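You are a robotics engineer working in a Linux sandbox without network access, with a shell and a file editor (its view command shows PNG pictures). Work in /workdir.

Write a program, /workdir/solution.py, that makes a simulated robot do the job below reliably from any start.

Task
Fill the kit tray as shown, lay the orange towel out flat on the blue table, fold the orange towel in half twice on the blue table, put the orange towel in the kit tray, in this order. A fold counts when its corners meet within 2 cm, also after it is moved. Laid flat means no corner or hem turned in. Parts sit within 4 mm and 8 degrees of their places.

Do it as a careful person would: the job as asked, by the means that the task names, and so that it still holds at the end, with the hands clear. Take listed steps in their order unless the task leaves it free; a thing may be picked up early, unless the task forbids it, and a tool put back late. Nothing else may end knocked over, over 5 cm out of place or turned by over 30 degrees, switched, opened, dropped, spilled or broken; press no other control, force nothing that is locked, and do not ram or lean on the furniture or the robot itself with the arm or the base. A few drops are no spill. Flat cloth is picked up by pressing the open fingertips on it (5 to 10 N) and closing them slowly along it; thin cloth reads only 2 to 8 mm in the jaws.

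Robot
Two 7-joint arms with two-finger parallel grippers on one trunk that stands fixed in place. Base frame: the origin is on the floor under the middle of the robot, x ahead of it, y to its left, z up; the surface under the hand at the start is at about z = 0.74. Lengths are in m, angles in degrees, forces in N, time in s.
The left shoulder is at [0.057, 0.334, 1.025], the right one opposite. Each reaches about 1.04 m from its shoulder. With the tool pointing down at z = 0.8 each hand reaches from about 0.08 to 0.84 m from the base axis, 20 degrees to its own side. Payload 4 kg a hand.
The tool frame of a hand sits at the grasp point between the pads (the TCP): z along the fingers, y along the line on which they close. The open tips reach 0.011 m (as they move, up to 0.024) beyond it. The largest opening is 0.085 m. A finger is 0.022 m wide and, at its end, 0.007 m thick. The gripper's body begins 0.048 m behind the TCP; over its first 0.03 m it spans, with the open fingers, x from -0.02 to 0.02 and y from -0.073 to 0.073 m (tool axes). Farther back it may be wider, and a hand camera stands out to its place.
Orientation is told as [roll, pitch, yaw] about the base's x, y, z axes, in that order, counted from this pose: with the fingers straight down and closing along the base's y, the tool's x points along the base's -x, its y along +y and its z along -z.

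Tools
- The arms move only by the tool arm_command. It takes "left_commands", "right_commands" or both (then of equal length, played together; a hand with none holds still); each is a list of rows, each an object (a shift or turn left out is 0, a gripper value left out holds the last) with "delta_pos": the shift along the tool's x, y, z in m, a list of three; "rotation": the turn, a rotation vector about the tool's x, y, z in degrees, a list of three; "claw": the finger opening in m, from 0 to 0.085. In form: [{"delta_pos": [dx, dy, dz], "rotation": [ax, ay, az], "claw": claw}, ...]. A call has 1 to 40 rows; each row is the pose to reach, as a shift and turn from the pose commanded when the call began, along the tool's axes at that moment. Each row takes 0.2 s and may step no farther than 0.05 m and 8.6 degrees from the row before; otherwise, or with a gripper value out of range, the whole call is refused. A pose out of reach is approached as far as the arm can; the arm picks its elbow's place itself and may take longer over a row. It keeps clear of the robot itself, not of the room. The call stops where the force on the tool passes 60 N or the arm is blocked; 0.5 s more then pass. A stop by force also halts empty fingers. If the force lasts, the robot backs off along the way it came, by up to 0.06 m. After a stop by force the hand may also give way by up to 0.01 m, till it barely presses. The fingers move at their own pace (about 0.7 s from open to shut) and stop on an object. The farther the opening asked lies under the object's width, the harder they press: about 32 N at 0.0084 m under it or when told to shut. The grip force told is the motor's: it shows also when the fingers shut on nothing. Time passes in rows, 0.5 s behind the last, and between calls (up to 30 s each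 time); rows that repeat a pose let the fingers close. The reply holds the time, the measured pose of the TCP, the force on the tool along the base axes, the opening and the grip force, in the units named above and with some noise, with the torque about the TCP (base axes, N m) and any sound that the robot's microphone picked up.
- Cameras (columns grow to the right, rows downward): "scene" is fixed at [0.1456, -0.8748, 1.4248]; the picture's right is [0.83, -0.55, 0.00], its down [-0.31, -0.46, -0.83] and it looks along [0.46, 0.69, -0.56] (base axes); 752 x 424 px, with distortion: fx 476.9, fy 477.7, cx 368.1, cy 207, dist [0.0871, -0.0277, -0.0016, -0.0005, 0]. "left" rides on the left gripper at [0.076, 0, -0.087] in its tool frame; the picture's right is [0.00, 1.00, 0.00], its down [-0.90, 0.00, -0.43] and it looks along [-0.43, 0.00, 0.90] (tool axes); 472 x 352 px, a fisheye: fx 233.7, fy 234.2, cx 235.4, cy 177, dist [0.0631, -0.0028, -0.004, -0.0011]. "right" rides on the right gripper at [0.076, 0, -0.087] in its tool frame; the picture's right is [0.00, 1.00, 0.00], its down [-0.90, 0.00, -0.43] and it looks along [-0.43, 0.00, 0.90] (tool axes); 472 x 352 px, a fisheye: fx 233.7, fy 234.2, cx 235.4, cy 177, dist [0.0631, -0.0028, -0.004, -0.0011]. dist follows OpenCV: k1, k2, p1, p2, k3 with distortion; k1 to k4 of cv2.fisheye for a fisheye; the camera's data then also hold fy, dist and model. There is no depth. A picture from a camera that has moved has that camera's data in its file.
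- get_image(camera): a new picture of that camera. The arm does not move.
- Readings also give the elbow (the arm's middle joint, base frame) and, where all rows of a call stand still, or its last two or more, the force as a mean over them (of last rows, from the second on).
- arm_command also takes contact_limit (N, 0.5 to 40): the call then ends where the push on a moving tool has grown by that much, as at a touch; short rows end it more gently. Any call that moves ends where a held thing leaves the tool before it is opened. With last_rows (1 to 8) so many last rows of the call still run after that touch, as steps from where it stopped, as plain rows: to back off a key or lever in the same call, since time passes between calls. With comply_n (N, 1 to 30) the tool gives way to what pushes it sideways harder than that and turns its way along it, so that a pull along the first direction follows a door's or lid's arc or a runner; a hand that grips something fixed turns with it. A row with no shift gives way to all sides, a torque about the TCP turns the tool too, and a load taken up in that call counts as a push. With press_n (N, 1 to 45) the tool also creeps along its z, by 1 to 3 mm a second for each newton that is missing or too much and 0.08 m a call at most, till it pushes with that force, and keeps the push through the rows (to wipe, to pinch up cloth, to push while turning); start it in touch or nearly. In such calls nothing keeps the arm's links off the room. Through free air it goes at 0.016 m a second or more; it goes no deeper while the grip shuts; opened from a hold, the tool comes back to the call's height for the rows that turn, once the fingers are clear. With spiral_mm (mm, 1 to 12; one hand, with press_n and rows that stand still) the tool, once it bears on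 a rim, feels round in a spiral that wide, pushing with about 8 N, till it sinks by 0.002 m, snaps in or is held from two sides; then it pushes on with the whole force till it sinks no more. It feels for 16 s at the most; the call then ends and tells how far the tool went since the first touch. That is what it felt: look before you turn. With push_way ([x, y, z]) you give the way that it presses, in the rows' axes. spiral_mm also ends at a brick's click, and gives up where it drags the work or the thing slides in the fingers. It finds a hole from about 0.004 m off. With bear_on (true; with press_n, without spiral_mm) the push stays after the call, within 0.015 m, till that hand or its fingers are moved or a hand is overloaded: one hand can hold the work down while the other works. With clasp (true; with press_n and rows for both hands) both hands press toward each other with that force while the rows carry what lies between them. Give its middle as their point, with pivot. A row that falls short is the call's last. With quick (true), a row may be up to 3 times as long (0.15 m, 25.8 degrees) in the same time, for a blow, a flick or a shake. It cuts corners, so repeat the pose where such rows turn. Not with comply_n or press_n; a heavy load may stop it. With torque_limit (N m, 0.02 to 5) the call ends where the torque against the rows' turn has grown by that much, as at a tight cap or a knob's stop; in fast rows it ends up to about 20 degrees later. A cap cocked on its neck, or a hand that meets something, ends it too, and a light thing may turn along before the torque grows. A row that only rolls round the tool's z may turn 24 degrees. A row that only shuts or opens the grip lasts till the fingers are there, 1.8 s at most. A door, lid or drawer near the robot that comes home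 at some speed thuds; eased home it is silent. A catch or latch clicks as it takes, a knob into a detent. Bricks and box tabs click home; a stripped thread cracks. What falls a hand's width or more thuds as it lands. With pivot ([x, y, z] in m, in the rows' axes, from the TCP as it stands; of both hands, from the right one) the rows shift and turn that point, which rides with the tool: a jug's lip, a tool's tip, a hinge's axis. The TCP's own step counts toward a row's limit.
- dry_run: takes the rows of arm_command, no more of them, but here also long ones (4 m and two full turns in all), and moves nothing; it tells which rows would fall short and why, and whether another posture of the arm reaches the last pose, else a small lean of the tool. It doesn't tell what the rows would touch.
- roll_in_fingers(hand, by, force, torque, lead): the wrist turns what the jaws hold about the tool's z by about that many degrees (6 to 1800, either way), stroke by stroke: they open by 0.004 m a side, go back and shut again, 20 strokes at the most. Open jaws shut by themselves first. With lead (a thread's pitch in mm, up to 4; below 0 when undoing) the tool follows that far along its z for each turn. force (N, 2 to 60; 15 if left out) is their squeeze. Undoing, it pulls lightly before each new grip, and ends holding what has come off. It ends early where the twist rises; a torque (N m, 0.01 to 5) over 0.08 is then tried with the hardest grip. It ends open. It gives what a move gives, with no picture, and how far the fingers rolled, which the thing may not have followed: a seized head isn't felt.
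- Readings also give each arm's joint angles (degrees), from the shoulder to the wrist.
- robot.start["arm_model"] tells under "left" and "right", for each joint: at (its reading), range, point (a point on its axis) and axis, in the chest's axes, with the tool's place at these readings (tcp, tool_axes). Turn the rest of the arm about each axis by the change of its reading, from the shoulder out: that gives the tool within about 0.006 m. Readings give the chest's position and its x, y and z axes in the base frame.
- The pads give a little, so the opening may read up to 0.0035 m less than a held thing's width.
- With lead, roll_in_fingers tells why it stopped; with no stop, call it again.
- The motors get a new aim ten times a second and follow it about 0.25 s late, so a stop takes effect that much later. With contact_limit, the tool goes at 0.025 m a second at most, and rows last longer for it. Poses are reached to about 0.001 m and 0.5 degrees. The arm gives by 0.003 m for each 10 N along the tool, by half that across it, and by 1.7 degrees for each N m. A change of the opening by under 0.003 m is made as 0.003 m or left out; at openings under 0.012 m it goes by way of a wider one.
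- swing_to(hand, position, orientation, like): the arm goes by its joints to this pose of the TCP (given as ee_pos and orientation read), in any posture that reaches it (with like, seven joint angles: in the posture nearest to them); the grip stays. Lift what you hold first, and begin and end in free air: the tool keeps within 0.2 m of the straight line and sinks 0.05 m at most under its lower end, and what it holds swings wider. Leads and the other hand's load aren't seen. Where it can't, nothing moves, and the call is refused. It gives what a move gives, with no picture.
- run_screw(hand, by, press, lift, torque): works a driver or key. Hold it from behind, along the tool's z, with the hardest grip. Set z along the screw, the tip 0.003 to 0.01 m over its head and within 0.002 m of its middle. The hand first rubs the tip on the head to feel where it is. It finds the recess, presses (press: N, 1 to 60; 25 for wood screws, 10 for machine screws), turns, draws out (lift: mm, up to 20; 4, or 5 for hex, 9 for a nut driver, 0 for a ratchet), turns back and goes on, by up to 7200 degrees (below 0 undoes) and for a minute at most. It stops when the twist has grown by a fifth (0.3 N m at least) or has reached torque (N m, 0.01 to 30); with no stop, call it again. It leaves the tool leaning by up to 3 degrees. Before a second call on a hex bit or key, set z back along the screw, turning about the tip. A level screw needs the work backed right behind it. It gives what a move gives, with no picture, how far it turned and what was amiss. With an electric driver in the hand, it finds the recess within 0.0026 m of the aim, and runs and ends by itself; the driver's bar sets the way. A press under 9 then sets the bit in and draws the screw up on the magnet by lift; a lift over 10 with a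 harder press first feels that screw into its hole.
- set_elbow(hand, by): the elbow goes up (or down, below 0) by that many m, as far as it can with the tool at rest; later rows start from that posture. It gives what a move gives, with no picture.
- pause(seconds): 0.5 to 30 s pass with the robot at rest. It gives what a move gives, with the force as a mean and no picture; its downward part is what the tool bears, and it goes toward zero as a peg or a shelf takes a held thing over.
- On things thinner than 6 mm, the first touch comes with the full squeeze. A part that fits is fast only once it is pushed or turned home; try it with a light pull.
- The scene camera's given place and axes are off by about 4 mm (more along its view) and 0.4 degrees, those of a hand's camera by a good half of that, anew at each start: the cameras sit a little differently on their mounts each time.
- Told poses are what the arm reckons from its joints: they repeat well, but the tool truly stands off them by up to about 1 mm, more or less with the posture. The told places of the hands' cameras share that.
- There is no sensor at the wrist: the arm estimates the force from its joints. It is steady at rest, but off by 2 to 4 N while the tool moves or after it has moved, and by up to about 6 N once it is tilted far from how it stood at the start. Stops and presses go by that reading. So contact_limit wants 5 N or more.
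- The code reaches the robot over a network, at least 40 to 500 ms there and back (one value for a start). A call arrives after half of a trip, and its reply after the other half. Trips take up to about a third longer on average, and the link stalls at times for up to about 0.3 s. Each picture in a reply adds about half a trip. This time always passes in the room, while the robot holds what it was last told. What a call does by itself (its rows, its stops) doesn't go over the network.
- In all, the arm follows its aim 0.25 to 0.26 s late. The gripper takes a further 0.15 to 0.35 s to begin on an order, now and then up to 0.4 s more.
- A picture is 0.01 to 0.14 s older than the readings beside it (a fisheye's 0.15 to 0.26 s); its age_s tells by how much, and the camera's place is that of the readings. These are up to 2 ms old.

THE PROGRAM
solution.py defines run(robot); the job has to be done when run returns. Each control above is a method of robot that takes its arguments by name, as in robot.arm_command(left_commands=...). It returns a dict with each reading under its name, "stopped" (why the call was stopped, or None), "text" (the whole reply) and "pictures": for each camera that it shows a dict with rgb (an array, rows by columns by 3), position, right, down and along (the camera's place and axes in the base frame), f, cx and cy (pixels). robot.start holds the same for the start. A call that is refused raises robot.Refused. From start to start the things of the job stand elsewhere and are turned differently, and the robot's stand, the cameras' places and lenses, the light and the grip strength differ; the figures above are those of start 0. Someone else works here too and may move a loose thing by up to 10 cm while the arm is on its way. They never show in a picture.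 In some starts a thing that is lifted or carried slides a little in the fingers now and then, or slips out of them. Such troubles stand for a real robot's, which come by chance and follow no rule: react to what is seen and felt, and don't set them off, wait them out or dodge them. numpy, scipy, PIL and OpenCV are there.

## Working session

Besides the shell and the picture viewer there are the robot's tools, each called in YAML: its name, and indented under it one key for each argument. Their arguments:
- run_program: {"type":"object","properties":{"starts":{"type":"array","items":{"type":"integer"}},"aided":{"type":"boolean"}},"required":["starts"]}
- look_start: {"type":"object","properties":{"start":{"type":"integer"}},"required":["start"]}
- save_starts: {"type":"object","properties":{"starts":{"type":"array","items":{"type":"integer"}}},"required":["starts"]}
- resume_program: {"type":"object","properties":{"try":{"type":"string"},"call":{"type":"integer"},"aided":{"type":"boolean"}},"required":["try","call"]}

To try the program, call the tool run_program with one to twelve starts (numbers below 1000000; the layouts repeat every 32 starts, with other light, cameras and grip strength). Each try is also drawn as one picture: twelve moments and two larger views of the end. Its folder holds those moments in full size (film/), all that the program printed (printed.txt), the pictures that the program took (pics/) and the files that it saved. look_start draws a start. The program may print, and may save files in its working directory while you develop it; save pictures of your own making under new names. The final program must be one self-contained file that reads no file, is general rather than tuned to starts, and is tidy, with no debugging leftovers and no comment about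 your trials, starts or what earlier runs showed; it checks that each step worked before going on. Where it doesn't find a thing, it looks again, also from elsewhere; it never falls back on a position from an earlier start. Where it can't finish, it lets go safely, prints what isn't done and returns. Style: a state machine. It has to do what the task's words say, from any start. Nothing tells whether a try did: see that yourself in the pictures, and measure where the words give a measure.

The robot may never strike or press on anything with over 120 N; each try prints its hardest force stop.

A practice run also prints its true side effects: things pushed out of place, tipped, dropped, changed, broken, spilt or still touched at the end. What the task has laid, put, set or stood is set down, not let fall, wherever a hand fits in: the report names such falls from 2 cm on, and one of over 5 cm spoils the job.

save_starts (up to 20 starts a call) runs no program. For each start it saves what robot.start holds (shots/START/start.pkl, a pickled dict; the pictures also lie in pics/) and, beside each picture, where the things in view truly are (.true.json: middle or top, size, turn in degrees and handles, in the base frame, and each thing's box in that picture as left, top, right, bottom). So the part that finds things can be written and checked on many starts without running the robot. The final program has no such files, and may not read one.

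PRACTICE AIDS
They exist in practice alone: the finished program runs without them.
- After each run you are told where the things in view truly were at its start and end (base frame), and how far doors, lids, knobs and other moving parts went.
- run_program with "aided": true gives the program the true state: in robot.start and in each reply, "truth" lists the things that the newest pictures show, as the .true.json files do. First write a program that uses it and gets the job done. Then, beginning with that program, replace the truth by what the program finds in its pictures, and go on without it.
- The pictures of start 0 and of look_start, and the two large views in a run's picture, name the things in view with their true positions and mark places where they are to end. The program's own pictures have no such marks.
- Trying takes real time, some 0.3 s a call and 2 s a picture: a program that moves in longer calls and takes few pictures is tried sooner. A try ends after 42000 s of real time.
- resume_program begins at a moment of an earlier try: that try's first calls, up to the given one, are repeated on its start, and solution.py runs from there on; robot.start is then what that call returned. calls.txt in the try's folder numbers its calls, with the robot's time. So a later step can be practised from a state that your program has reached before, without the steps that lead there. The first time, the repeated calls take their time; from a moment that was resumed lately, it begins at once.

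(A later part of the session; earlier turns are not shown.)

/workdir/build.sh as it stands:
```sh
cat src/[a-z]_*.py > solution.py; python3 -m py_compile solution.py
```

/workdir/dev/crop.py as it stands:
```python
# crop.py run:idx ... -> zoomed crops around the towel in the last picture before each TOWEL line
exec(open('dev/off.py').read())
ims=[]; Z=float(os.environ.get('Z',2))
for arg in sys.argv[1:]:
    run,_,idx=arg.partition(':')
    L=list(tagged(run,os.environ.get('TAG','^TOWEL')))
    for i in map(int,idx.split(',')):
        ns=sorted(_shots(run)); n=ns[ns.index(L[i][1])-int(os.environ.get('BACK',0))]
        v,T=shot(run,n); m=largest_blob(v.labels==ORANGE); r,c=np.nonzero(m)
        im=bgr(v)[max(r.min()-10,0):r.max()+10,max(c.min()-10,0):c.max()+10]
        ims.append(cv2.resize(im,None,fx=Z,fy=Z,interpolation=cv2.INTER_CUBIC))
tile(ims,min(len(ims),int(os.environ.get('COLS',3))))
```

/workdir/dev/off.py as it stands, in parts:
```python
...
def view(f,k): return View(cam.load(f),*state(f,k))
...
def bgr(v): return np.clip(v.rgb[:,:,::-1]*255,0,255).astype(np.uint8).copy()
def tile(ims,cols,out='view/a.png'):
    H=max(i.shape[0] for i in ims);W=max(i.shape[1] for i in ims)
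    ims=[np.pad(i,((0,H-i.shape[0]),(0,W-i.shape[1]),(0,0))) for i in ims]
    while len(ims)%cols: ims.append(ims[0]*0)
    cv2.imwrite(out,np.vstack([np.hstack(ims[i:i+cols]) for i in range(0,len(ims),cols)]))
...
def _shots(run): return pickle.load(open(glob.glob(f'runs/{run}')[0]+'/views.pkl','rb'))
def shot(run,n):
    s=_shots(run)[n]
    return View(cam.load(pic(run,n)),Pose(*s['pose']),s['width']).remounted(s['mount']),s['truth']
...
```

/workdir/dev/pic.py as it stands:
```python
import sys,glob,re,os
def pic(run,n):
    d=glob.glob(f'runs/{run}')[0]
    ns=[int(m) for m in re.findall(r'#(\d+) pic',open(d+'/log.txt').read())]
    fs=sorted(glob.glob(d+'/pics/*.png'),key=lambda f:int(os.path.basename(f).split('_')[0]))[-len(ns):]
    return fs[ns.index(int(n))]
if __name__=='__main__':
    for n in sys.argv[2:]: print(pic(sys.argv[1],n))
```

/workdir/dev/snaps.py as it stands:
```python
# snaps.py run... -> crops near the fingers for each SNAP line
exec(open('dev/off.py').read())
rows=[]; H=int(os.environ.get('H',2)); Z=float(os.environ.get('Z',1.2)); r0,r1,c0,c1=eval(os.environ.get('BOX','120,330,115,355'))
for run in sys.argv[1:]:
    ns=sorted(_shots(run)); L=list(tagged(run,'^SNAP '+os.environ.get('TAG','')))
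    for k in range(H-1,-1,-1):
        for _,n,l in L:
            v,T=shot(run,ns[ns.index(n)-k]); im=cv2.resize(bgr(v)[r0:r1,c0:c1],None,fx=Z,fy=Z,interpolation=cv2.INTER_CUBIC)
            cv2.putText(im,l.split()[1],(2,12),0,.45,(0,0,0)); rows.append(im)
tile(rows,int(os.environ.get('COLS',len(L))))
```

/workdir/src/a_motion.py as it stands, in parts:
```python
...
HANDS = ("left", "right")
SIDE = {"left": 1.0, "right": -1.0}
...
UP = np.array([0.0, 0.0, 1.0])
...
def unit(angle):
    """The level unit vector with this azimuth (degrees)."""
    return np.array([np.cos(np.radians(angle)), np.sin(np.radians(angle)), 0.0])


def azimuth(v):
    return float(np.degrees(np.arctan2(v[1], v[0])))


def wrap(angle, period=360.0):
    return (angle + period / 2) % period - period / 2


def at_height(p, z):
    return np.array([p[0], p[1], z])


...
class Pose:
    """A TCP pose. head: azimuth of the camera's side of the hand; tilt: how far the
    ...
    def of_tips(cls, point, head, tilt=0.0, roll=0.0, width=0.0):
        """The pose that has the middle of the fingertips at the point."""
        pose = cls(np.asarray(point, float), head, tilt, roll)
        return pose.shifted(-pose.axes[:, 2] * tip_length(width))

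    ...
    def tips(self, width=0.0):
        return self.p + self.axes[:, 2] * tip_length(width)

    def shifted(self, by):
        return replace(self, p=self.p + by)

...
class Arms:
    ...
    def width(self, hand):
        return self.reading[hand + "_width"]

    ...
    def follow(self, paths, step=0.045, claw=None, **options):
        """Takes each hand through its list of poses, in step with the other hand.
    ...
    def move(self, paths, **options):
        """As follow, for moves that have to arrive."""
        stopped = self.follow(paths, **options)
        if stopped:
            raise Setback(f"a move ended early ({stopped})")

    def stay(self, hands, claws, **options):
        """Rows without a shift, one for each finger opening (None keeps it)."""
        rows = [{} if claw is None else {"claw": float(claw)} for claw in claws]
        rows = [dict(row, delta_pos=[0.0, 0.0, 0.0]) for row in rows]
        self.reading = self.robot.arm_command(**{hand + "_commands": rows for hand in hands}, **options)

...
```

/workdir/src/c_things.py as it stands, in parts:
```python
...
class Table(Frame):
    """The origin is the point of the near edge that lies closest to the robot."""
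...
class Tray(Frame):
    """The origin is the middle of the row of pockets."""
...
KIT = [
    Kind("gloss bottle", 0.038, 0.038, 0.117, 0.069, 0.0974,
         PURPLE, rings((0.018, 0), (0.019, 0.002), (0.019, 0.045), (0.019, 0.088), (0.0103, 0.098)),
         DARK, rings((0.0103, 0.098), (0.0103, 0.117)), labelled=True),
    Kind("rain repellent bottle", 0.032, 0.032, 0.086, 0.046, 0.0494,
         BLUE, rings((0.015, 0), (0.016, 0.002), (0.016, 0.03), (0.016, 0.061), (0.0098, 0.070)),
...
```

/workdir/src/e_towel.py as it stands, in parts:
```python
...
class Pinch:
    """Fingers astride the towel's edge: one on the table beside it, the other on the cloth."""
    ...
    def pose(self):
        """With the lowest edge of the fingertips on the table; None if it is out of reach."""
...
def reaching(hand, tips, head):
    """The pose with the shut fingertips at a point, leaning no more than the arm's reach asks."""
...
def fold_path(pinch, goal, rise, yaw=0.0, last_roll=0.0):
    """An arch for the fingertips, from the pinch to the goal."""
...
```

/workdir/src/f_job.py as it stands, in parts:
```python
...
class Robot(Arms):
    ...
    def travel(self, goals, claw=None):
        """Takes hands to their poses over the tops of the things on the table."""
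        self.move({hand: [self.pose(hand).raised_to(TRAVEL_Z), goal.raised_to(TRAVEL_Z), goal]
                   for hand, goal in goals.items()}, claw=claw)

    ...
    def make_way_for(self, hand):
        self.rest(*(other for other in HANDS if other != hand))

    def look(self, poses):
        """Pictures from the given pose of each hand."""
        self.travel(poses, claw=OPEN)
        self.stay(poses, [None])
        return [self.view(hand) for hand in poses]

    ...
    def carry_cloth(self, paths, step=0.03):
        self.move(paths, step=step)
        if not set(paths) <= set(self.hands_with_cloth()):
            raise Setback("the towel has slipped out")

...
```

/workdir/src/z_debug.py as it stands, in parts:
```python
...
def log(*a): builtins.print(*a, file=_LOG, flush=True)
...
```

View /workdir/view/a.png

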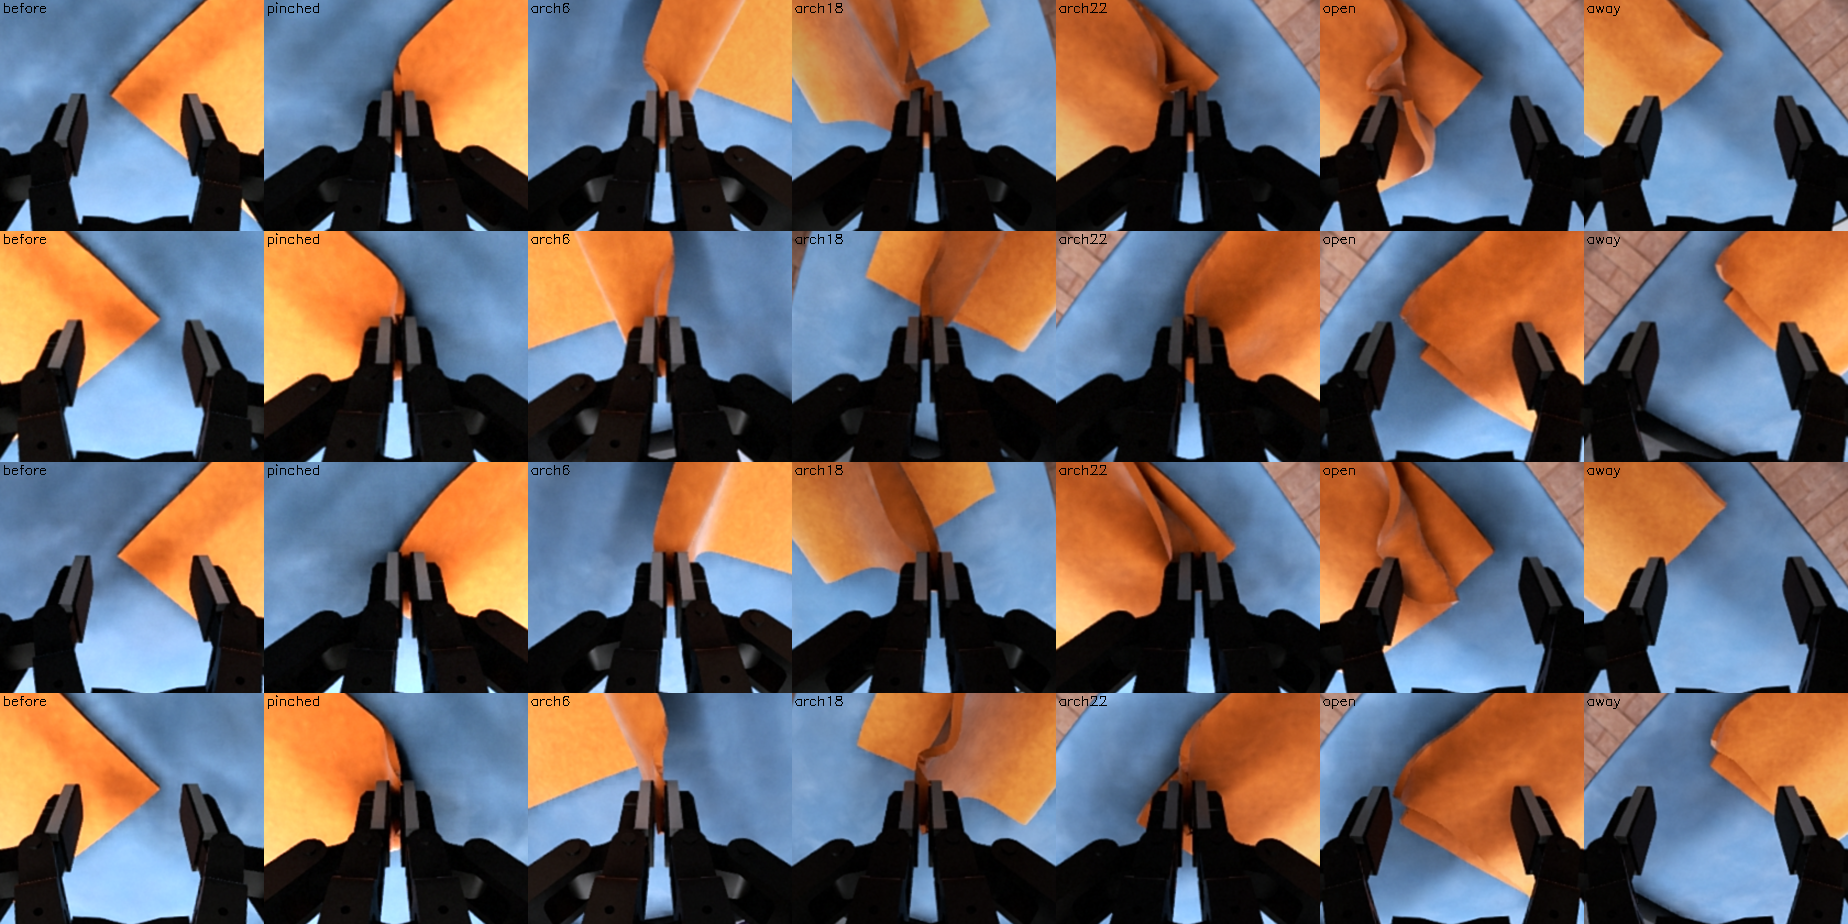

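```bash
cd /workdir
cat > src/z_trial.py <<'E'
class Trial(Job):
    def get_bearings(s):
        r = s.robot.robot; r.get_image(camera='scene'); T = r.truth
        c = T['blue table_top']['top']; t = T['kit tray_top']
        s.table = Table(np.array([c[0] - .364, 0, 0]), 0, c[1] - .6, c[1] + .6); s.tray = Tray(np.array(t['top']) + [.157, 0, 0], 0)
        s.filled = list(KIT)
        c = np.array(T['orange towel']['own_corners']); s.order = np.argsort([(azimuth(p - c.mean(0)) - 90) % 360 for p in c])
        return s.fold_once
    def recover(s): return None
    def snap(s, tag, hands=HANDS):
        s.robot.stay(hands, [None])
        for h in hands: s.robot.view(h)
        s.robot.robot.get_image(camera='scene')
        log('SNAP', tag, *[np.int32((p - [0, 0, .74]) * 1e3) for p in s.c], 'tips', *[np.int32((s.robot.pose(h).tips() - [0, 0, .74]) * 1e3) for h in hands], *[s.robot.width(h) for h in hands])
    @property
    def c(s): return np.array(s.robot.robot.truth['orange towel']['own_corners'])[s.order]
    def jaws(s, still, start, end, **options):
        """still: hand -> azimuth of the finger that stays"""
        robot = s.robot; n = int(abs(end - start) / .004)
        claws = np.linspace(start, end, n + 1); cmds = {}
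        for hand, way in still.items():
            d = unit(way) @ robot.pose(hand).axes
            cmds[hand + '_commands'] = [dict(claw=float(c), delta_pos=(d * (start - b) / 2).tolist()) for c, b in zip([*claws[1:], end, end], [*claws, end])]
        robot.reading = robot.robot.arm_command(**cmds, **options)
    def pinch(s, pinches, press=7):
        self = s.robot; hands = [p.hand for p in pinches]; opening = pinches[0].opening
        self.travel({p.hand: p.pose.shifted(0.025 * UP) for p in pinches}, claw=opening)
        self.follow({p.hand: [p.pose.shifted(0.003 * UP)] for p in pinches}, step=0.005, contact_limit=12)
        self.stay(hands, [None] * 4, press_n=press)
        s.jaws({p.hand: p.inward for p in pinches}, opening, 0, press_n=press)
        s.snap('pinched', hands)
    def fold_once(s):
        robot = s.robot; c = s.c; left = azimuth(c[0] - c[1]); fw = left - 90
        log('START', *[np.int32((p - [0, 0, .74]) * 1e3) for p in c])
        pinches = [Pinch(h, c[i] - SIDE[h] * .025 * unit(left), fw, fw + 90 * SIDE[h], .048, .008) for i, h in enumerate(HANDS)]
        s.pinch(pinches)
        t0 = {h: robot.pose(h).tips() for h in HANDS}
        robot.carry_cloth({h: [Pose.of_tips(t0[h] + x * unit(fw) + z * UP, fw + 90 * SIDE[h]) for x, z in ((-.03, .06), (-.06, .17), (0, .16), (.04, .13))] for h in HANDS})
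        s.snap('apex'); c = s.c; left = azimuth(c[3] - c[2]); fw = left - 90
        g = {h: at_height(c[3 - i], .74) - SIDE[h] * .025 * unit(left) - .04 * unit(fw) + s.SKEW * unit(left) for i, h in enumerate(HANDS)}
        robot.carry_cloth({h: [Pose.of_tips(g[h] + x * unit(fw) + z * UP, fw + 90 * SIDE[h]) for x, z in ((-.035, .09), (-.01, .05), (0, .02))] for h in HANDS}, step=.02)
        s.snap('down')
        s.jaws({h: fw + 180 for h in HANDS}, .004, .05)
        s.snap('open')
        robot.move({h: [robot.pose(h).shifted(.06 * UP)] for h in HANDS}, step=.015)
        s.snap('away')
        return s.fold_again
    def fold_again(s):
        robot = s.robot; c = s.c; left = azimuth(c[3] - c[2]); fw = left - 90; h = 'right'
        robot.make_way_for(h)
        edge = c[2] - .085 * unit(fw)
        s.pinch([Pinch(h, edge, left, fw, .056, .008, 9)], 10)
        t0 = robot.pose(h).tips()
        robot.carry_cloth({h: [Pose.of_tips(t0 + x * unit(left) + z * UP, fw) for x, z in ((.02, .04), (.07, .1), (.15, .12))]})
        s.snap('apex', [h]); c = s.c
        g = at_height(c[3], .74) - .085 * unit(fw) - .05 * unit(left)
        robot.carry_cloth({h: [reaching(h, g + x * unit(left) + z * UP, fw) for x, z in ((-.035, .09), (-.01, .055), (0, .032))]}, step=.02)
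        s.snap('down', [h])
        s.jaws({h: left + 180}, .008, .07)
        s.snap('open', [h])
        robot.move({h: [robot.pose(h).shifted(.09 * UP)]}, step=.015)
        s.snap('away', [h])
E
sh build.sh
```

```text
(no output)
```

resume_program:
  try: "027_start31"
  call: 279
  aided: true

```text
start 31: the program ran to its end; ended at 662 s after 54 calls; force stops 0; side effects: none; picture: runs/030_start31/film.png
truly, at the start (base frame, m): gloss bottle middle [0.482, 0.274, 0.798], turned -113.0 degrees; rain repellent bottle middle [0.544, 0.25, 0.783], turned -94.0 degrees; scent vial middle [0.67, 0.206, 0.773], turned 12.0 degrees; wax pot middle [0.44, 0.11, 0.764], turned -68.0 degrees; applicator block middle [0.566, 0.393, 0.766], turned 18.0 degrees; orange towel middle [0.643, -0.006, 0.76], its own corners [[0.689, 0.038, 0.743], [0.708, -0.099, 0.745], [0.626, -0.136, 0.757], [0.574, 0.157, 0.743]], 35% lying open; blue table top [0.744, -0.16, 0.74], turned -90.0 degrees; kit tray top [0.545, -0.495, 0.744], turned -90.0 degrees; kit tray middle [0.58, -0.495, 0.756], turned -90.0 degrees
truly, at the end (base frame, m): gloss bottle middle [0.701, -0.397, 0.806], turned -145.0 degrees; rain repellent bottle middle [0.702, -0.444, 0.791], turned -49.0 degrees; scent vial middle [0.702, -0.486, 0.781], turned 178.0 degrees; wax pot middle [0.702, -0.537, 0.772], turned -173.0 degrees; applicator block middle [0.702, -0.593, 0.774], turned -90.0 degrees; orange towel middle [0.525, 0.089, 0.756], its own corners [[0.593, 0.177, 0.743], [0.588, 0.157, 0.794], [0.534, 0.16, 0.754], [0.575, 0.188, 0.767]], 25% lying open; kit tray top [0.545, -0.494, 0.744], turned -90.0 degrees; folded t-shirt middle [0.611, 0.818,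 0.749], turned -91.0 degrees
```

```bash
cd /workdir; grep -h -E "START|SNAP|GRIP|SETB" runs/030*/log.txt | sed 's/  */ /g'; cat > dev/snaps.py <<'E'
# snaps.py run... -> crops of all hand pictures (env N=slice)
exec(open('dev/off.py').read())
rows=[]; Z=float(os.environ.get('Z',.9)); r0,r1,c0,c1=eval(os.environ.get('BOX','60,330,85,385'))
for run in sys.argv[1:]:
    for n in eval('sorted(_shots(run))[%s]'%os.environ.get('N',':')):
        v,T=shot(run,n); im=cv2.resize(bgr(v)[r0:r1,c0:c1],None,fx=Z,fy=Z,interpolation=cv2.INTER_CUBIC)
        cv2.putText(im,str(n),(2,12),0,.45,(0,0,0)); rows.append(im)
tile(rows,int(os.environ.get('COLS',5)))
E
rm -f view/a.png; python3 dev/snaps.py 030_start31
```

```text
START [407 174 7] [ 419 -160 13] [ 760 -157 3] [748 192 4]
SNAP pinched [445 171 10] [ 454 -160 28] [ 759 -156 3] [745 193 4] tips [447 149 2] [ 458 -133 2] 0.0073 0.0065
SNAP apex [486 173 137] [ 492 -159 157] [ 603 -167 3] [593 179 4] tips [488 151 129] [ 499 -132 130] 0.006 0.006
SNAP down [551 184 27] [ 555 -156 46] [ 612 -160 3] [594 179 3] tips [553 162 19] [ 560 -129 19] 0.006 0.0047
SNAP open [554 180 27] [ 568 -158 37] [ 616 -162 3] [596 177 4] tips [575 165 19] [ 583 -131 20] 0.0499 0.0504
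SNAP away [547 182 18] [ 552 -160 18] [ 616 -162 3] [596 177 3] tips [575 165 79] [ 583 -131 79] 0.0499 0.0504
SNAP pinched [544 180 18] [ 555 -108 50] [ 597 -162 3] [593 176 3] tips [ 530 -118 5] 0.0083
SNAP apex [558 184 20] [542 110 77] [578 -17 115] [593 176 3] tips [519 31 118] 0.0073
SNAP down [576 188 29] [535 160 14] [584 87 43] [593 177 3] tips [511 121 31] 0.0073
SNAP open [575 188 27] [534 160 14] [588 157 54] [593 177 3] tips [509 152 32] 0.0699
SNAP away [575 188 27] [534 160 14] [588 157 54] [593 177 3] tips [509 152 121] 0.0699
```

View /workdir/view/a.png

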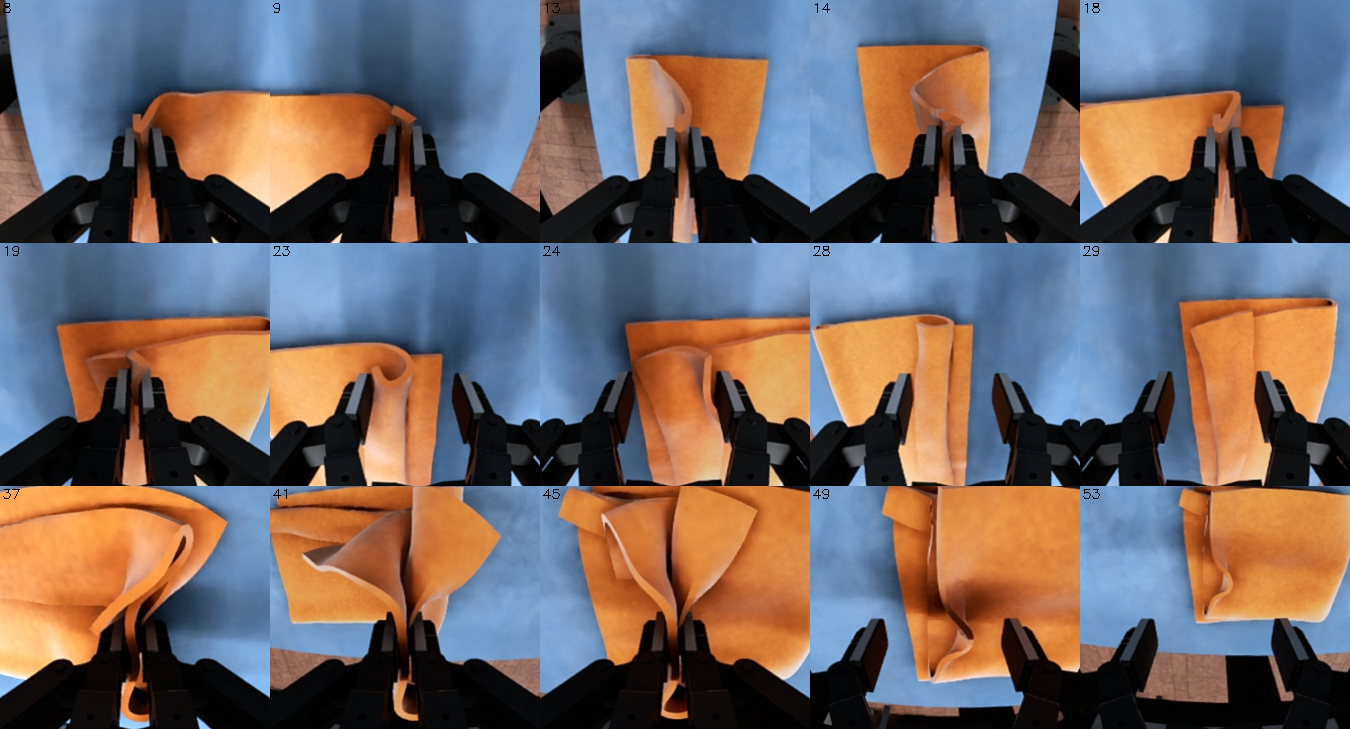

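```bash
cd /workdir && python3 - <<'E'
p='src/z_trial.py'; s=open(p).read()
s=s[:s.index("    def fold_once")]+'''    SKEW = -.011
    def fold_once(s):
        robot = s.robot; c = s.c; left = azimuth(c[3] - c[2]); fw = left - 90
        log('START', *[np.int32((p - [0, 0, .74]) * 1e3) for p in c])
        pinches = [Pinch(h, c[3 - i], wrap(fw - 135 * SIDE[h]), fw - 45 * SIDE[h], .048, .008) for i, h in enumerate(HANDS)]
        s.pinch(pinches)
        out = {h: fw + 135 * SIDE[h] for h in HANDS}
        for a, b in ((0, 17), (17, 22)):
            c = s.c
            g = {h: at_height(c[i], .74) - .04 * unit(out[h]) + s.SKEW * unit(left) + .018 * UP for i, h in enumerate(HANDS)}
            robot.carry_cloth({p.hand: list(fold_path(p, g[p.hand], 0.12, -90 * SIDE[p.hand]))[a:b] for p in pinches})
            s.snap('arch%d' % b)
        s.jaws({h: out[h] + 180 for h in HANDS}, .004, .06)
        s.snap('open')
        robot.move({h: [robot.pose(h).shifted(.02 * unit(out[h]) - .003 * UP), robot.pose(h).shifted(.05 * unit(out[h]) - .008 * UP), robot.pose(h).shifted(.05 * unit(out[h]) + .04 * UP), robot.pose(h).shifted(.04 * UP)] for h in HANDS}, step=.008)
        s.snap('swept')
        c = s.c
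        robot.move({h: [Pose.of_tips(at_height(c[3 - i], .78) - .015 * unit(out[h]), robot.pose(h).head)] * 4 for i, h in enumerate(HANDS)}, claw=.006)
        robot.follow({h: [robot.pose(h).shifted(-.04 * UP)] for h in HANDS}, step=.003, contact_limit=7)
        robot.stay(HANDS, [None] * 5, press_n=7)
        s.snap('pressed')
        robot.move({h: [robot.pose(h).shifted(.05 * UP)] for h in HANDS}, step=.01)
        robot.stay(HANDS, [.085])
        s.snap('ironed')
        return s.fold_again
    def fold_again(s):
        robot = s.robot; c = s.c; left = azimuth(c[0] - c[1]); fw = left - 90; h = 'right'
        robot.make_way_for(h)
        p = Pinch(h, c[0] + .08 * unit(fw), left - 180, fw, .056, .008, 9)
        s.pinch([p], 10)
        g = at_height(c[1], .74) + .08 * unit(fw) + .05 * unit(left) + .028 * UP
        for a, b in ((0, 12), (12, 22)):
            robot.carry_cloth({h: list(fold_path(p, g, 0.10, last_roll=-25))[a:b]})
            s.snap('arch%d' % b, [h])
        robot.stay([h], [.07])
        s.snap('open', [h])
        robot.move({h: [robot.pose(h).shifted(.08 * UP - .025 * unit(left))]}, step=.015)
        s.snap('away', [h])
'''
open(p,'w').write(s)
E
sh build.sh
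```

```text
(no output)
```

resume_program:
  try: "027_start31"
  call: 279
  aided: true

```text
start 31: the program ran to its end; ended at 685 s after 67 calls; force stops 0; side effects: none; picture: runs/031_start31/film.png
truly, at the start (base frame, m): gloss bottle middle [0.482, 0.274, 0.798], turned -113.0 degrees; rain repellent bottle middle [0.544, 0.25, 0.783], turned -94.0 degrees; scent vial middle [0.67, 0.206, 0.773], turned 12.0 degrees; wax pot middle [0.44, 0.11, 0.764], turned -68.0 degrees; applicator block middle [0.566, 0.393, 0.766], turned 18.0 degrees; orange towel middle [0.643, -0.006, 0.76], its own corners [[0.689, 0.038, 0.743], [0.708, -0.099, 0.745], [0.626, -0.136, 0.757], [0.574, 0.157, 0.743]], 35% lying open; blue table top [0.744, -0.16, 0.74], turned -90.0 degrees; kit tray top [0.545, -0.495, 0.744], turned -90.0 degrees; kit tray middle [0.58, -0.495, 0.756], turned -90.0 degrees
truly, at the end (base frame, m): gloss bottle middle [0.701, -0.397, 0.806], turned -145.0 degrees; rain repellent bottle middle [0.702, -0.444, 0.791], turned -49.0 degrees; scent vial middle [0.702, -0.486, 0.781], turned 178.0 degrees; wax pot middle [0.702, -0.537, 0.772], turned -173.0 degrees; applicator block middle [0.702, -0.593, 0.774], turned -90.0 degrees; orange towel middle [0.499, -0.061, 0.753], its own corners [[0.424, -0.155, 0.753], [0.423, -0.141, 0.75], [0.419, -0.135, 0.744], [0.42, -0.141, 0.762]], 26% lying open; blue table top [0.744, -0.16, 0.74], turned -90.0 degrees; kit tray top [0.545, -0.494, 0.744], turned -90.0 degrees; folded t-shirt middle [0.615, 0.828, 0.769], turned -89.0 degrees; folded t-shirt middle [0.611, 0.818, 0.749], turned -91.0 degrees; kit tray middle [0.58, -0.494, 0.756], turned -90.0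 degrees
```

```bash
cd /workdir; grep -h -E "START|SNAP|GRIP|SETB" runs/031*/log.txt | sed 's/  */ /g'; rm -f view/a.png; COLS=6 python3 dev/snaps.py 031_start31
```

```text
START [407 174 7] [ 419 -160 13] [ 760 -157 3] [748 192 4]
SNAP pinched [412 177 7] [ 420 -162 11] [ 734 -130 5] [726 162 5] tips [725 161 3] [ 734 -127 3] 0.0031 0.0039
SNAP arch17 [413 177 7] [ 422 -163 10] [ 501 -144 93] [491 144 90] tips [491 144 88] [ 499 -144 92] 0.0029 0.0039
SNAP arch22 [412 174 6] [ 421 -163 10] [ 450 -144 20] [442 138 20] tips [442 138 18] [ 448 -144 18] 0.0023 0.0039
SNAP open [412 175 7] [ 421 -163 10] [ 434 -162 27] [421 144 23] tips [421 158 18] [ 429 -165 18] 0.0595 0.0608
SNAP swept [412 175 6] [ 421 -163 9] [ 430 -166 25] [415 151 10] tips [421 158 58] [ 429 -165 58] 0.0595 0.0608
SNAP pressed [411 174 6] [ 421 -162 2] [ 425 -169 9] [414 153 5] tips [426 140 6] [ 441 -154 5] 0.0047 0.0057
SNAP ironed [411 176 6] [ 420 -163 9] [ 428 -168 22] [412 157 11] tips [426 140 53] [ 440 -154 54] 0.0853 0.0853
SNAP pinched [436 175 3] [ 421 -157 9] [ 428 -162 21] [429 153 38] tips [495 130 9] 0.0096
SNAP arch12 [434 46 96] [ 421 -151 9] [ 429 -155 21] [420 11 137] tips [493 6 110] 0.0088
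SNAP arch22 [428 -82 31] [ 421 -151 8] [ 428 -155 21] [ 425 -109 56] tips [ 499 -110 28] 0.0088
SNAP open [ 420 -141 22] [ 419 -135 4] [ 424 -141 10] [ 424 -155 13] tips [ 498 -111 28] 0.0699
SNAP away [ 420 -141 22] [ 419 -135 4] [ 423 -141 10] [ 424 -155 13] tips [ 499 -136 108] 0.0699
```

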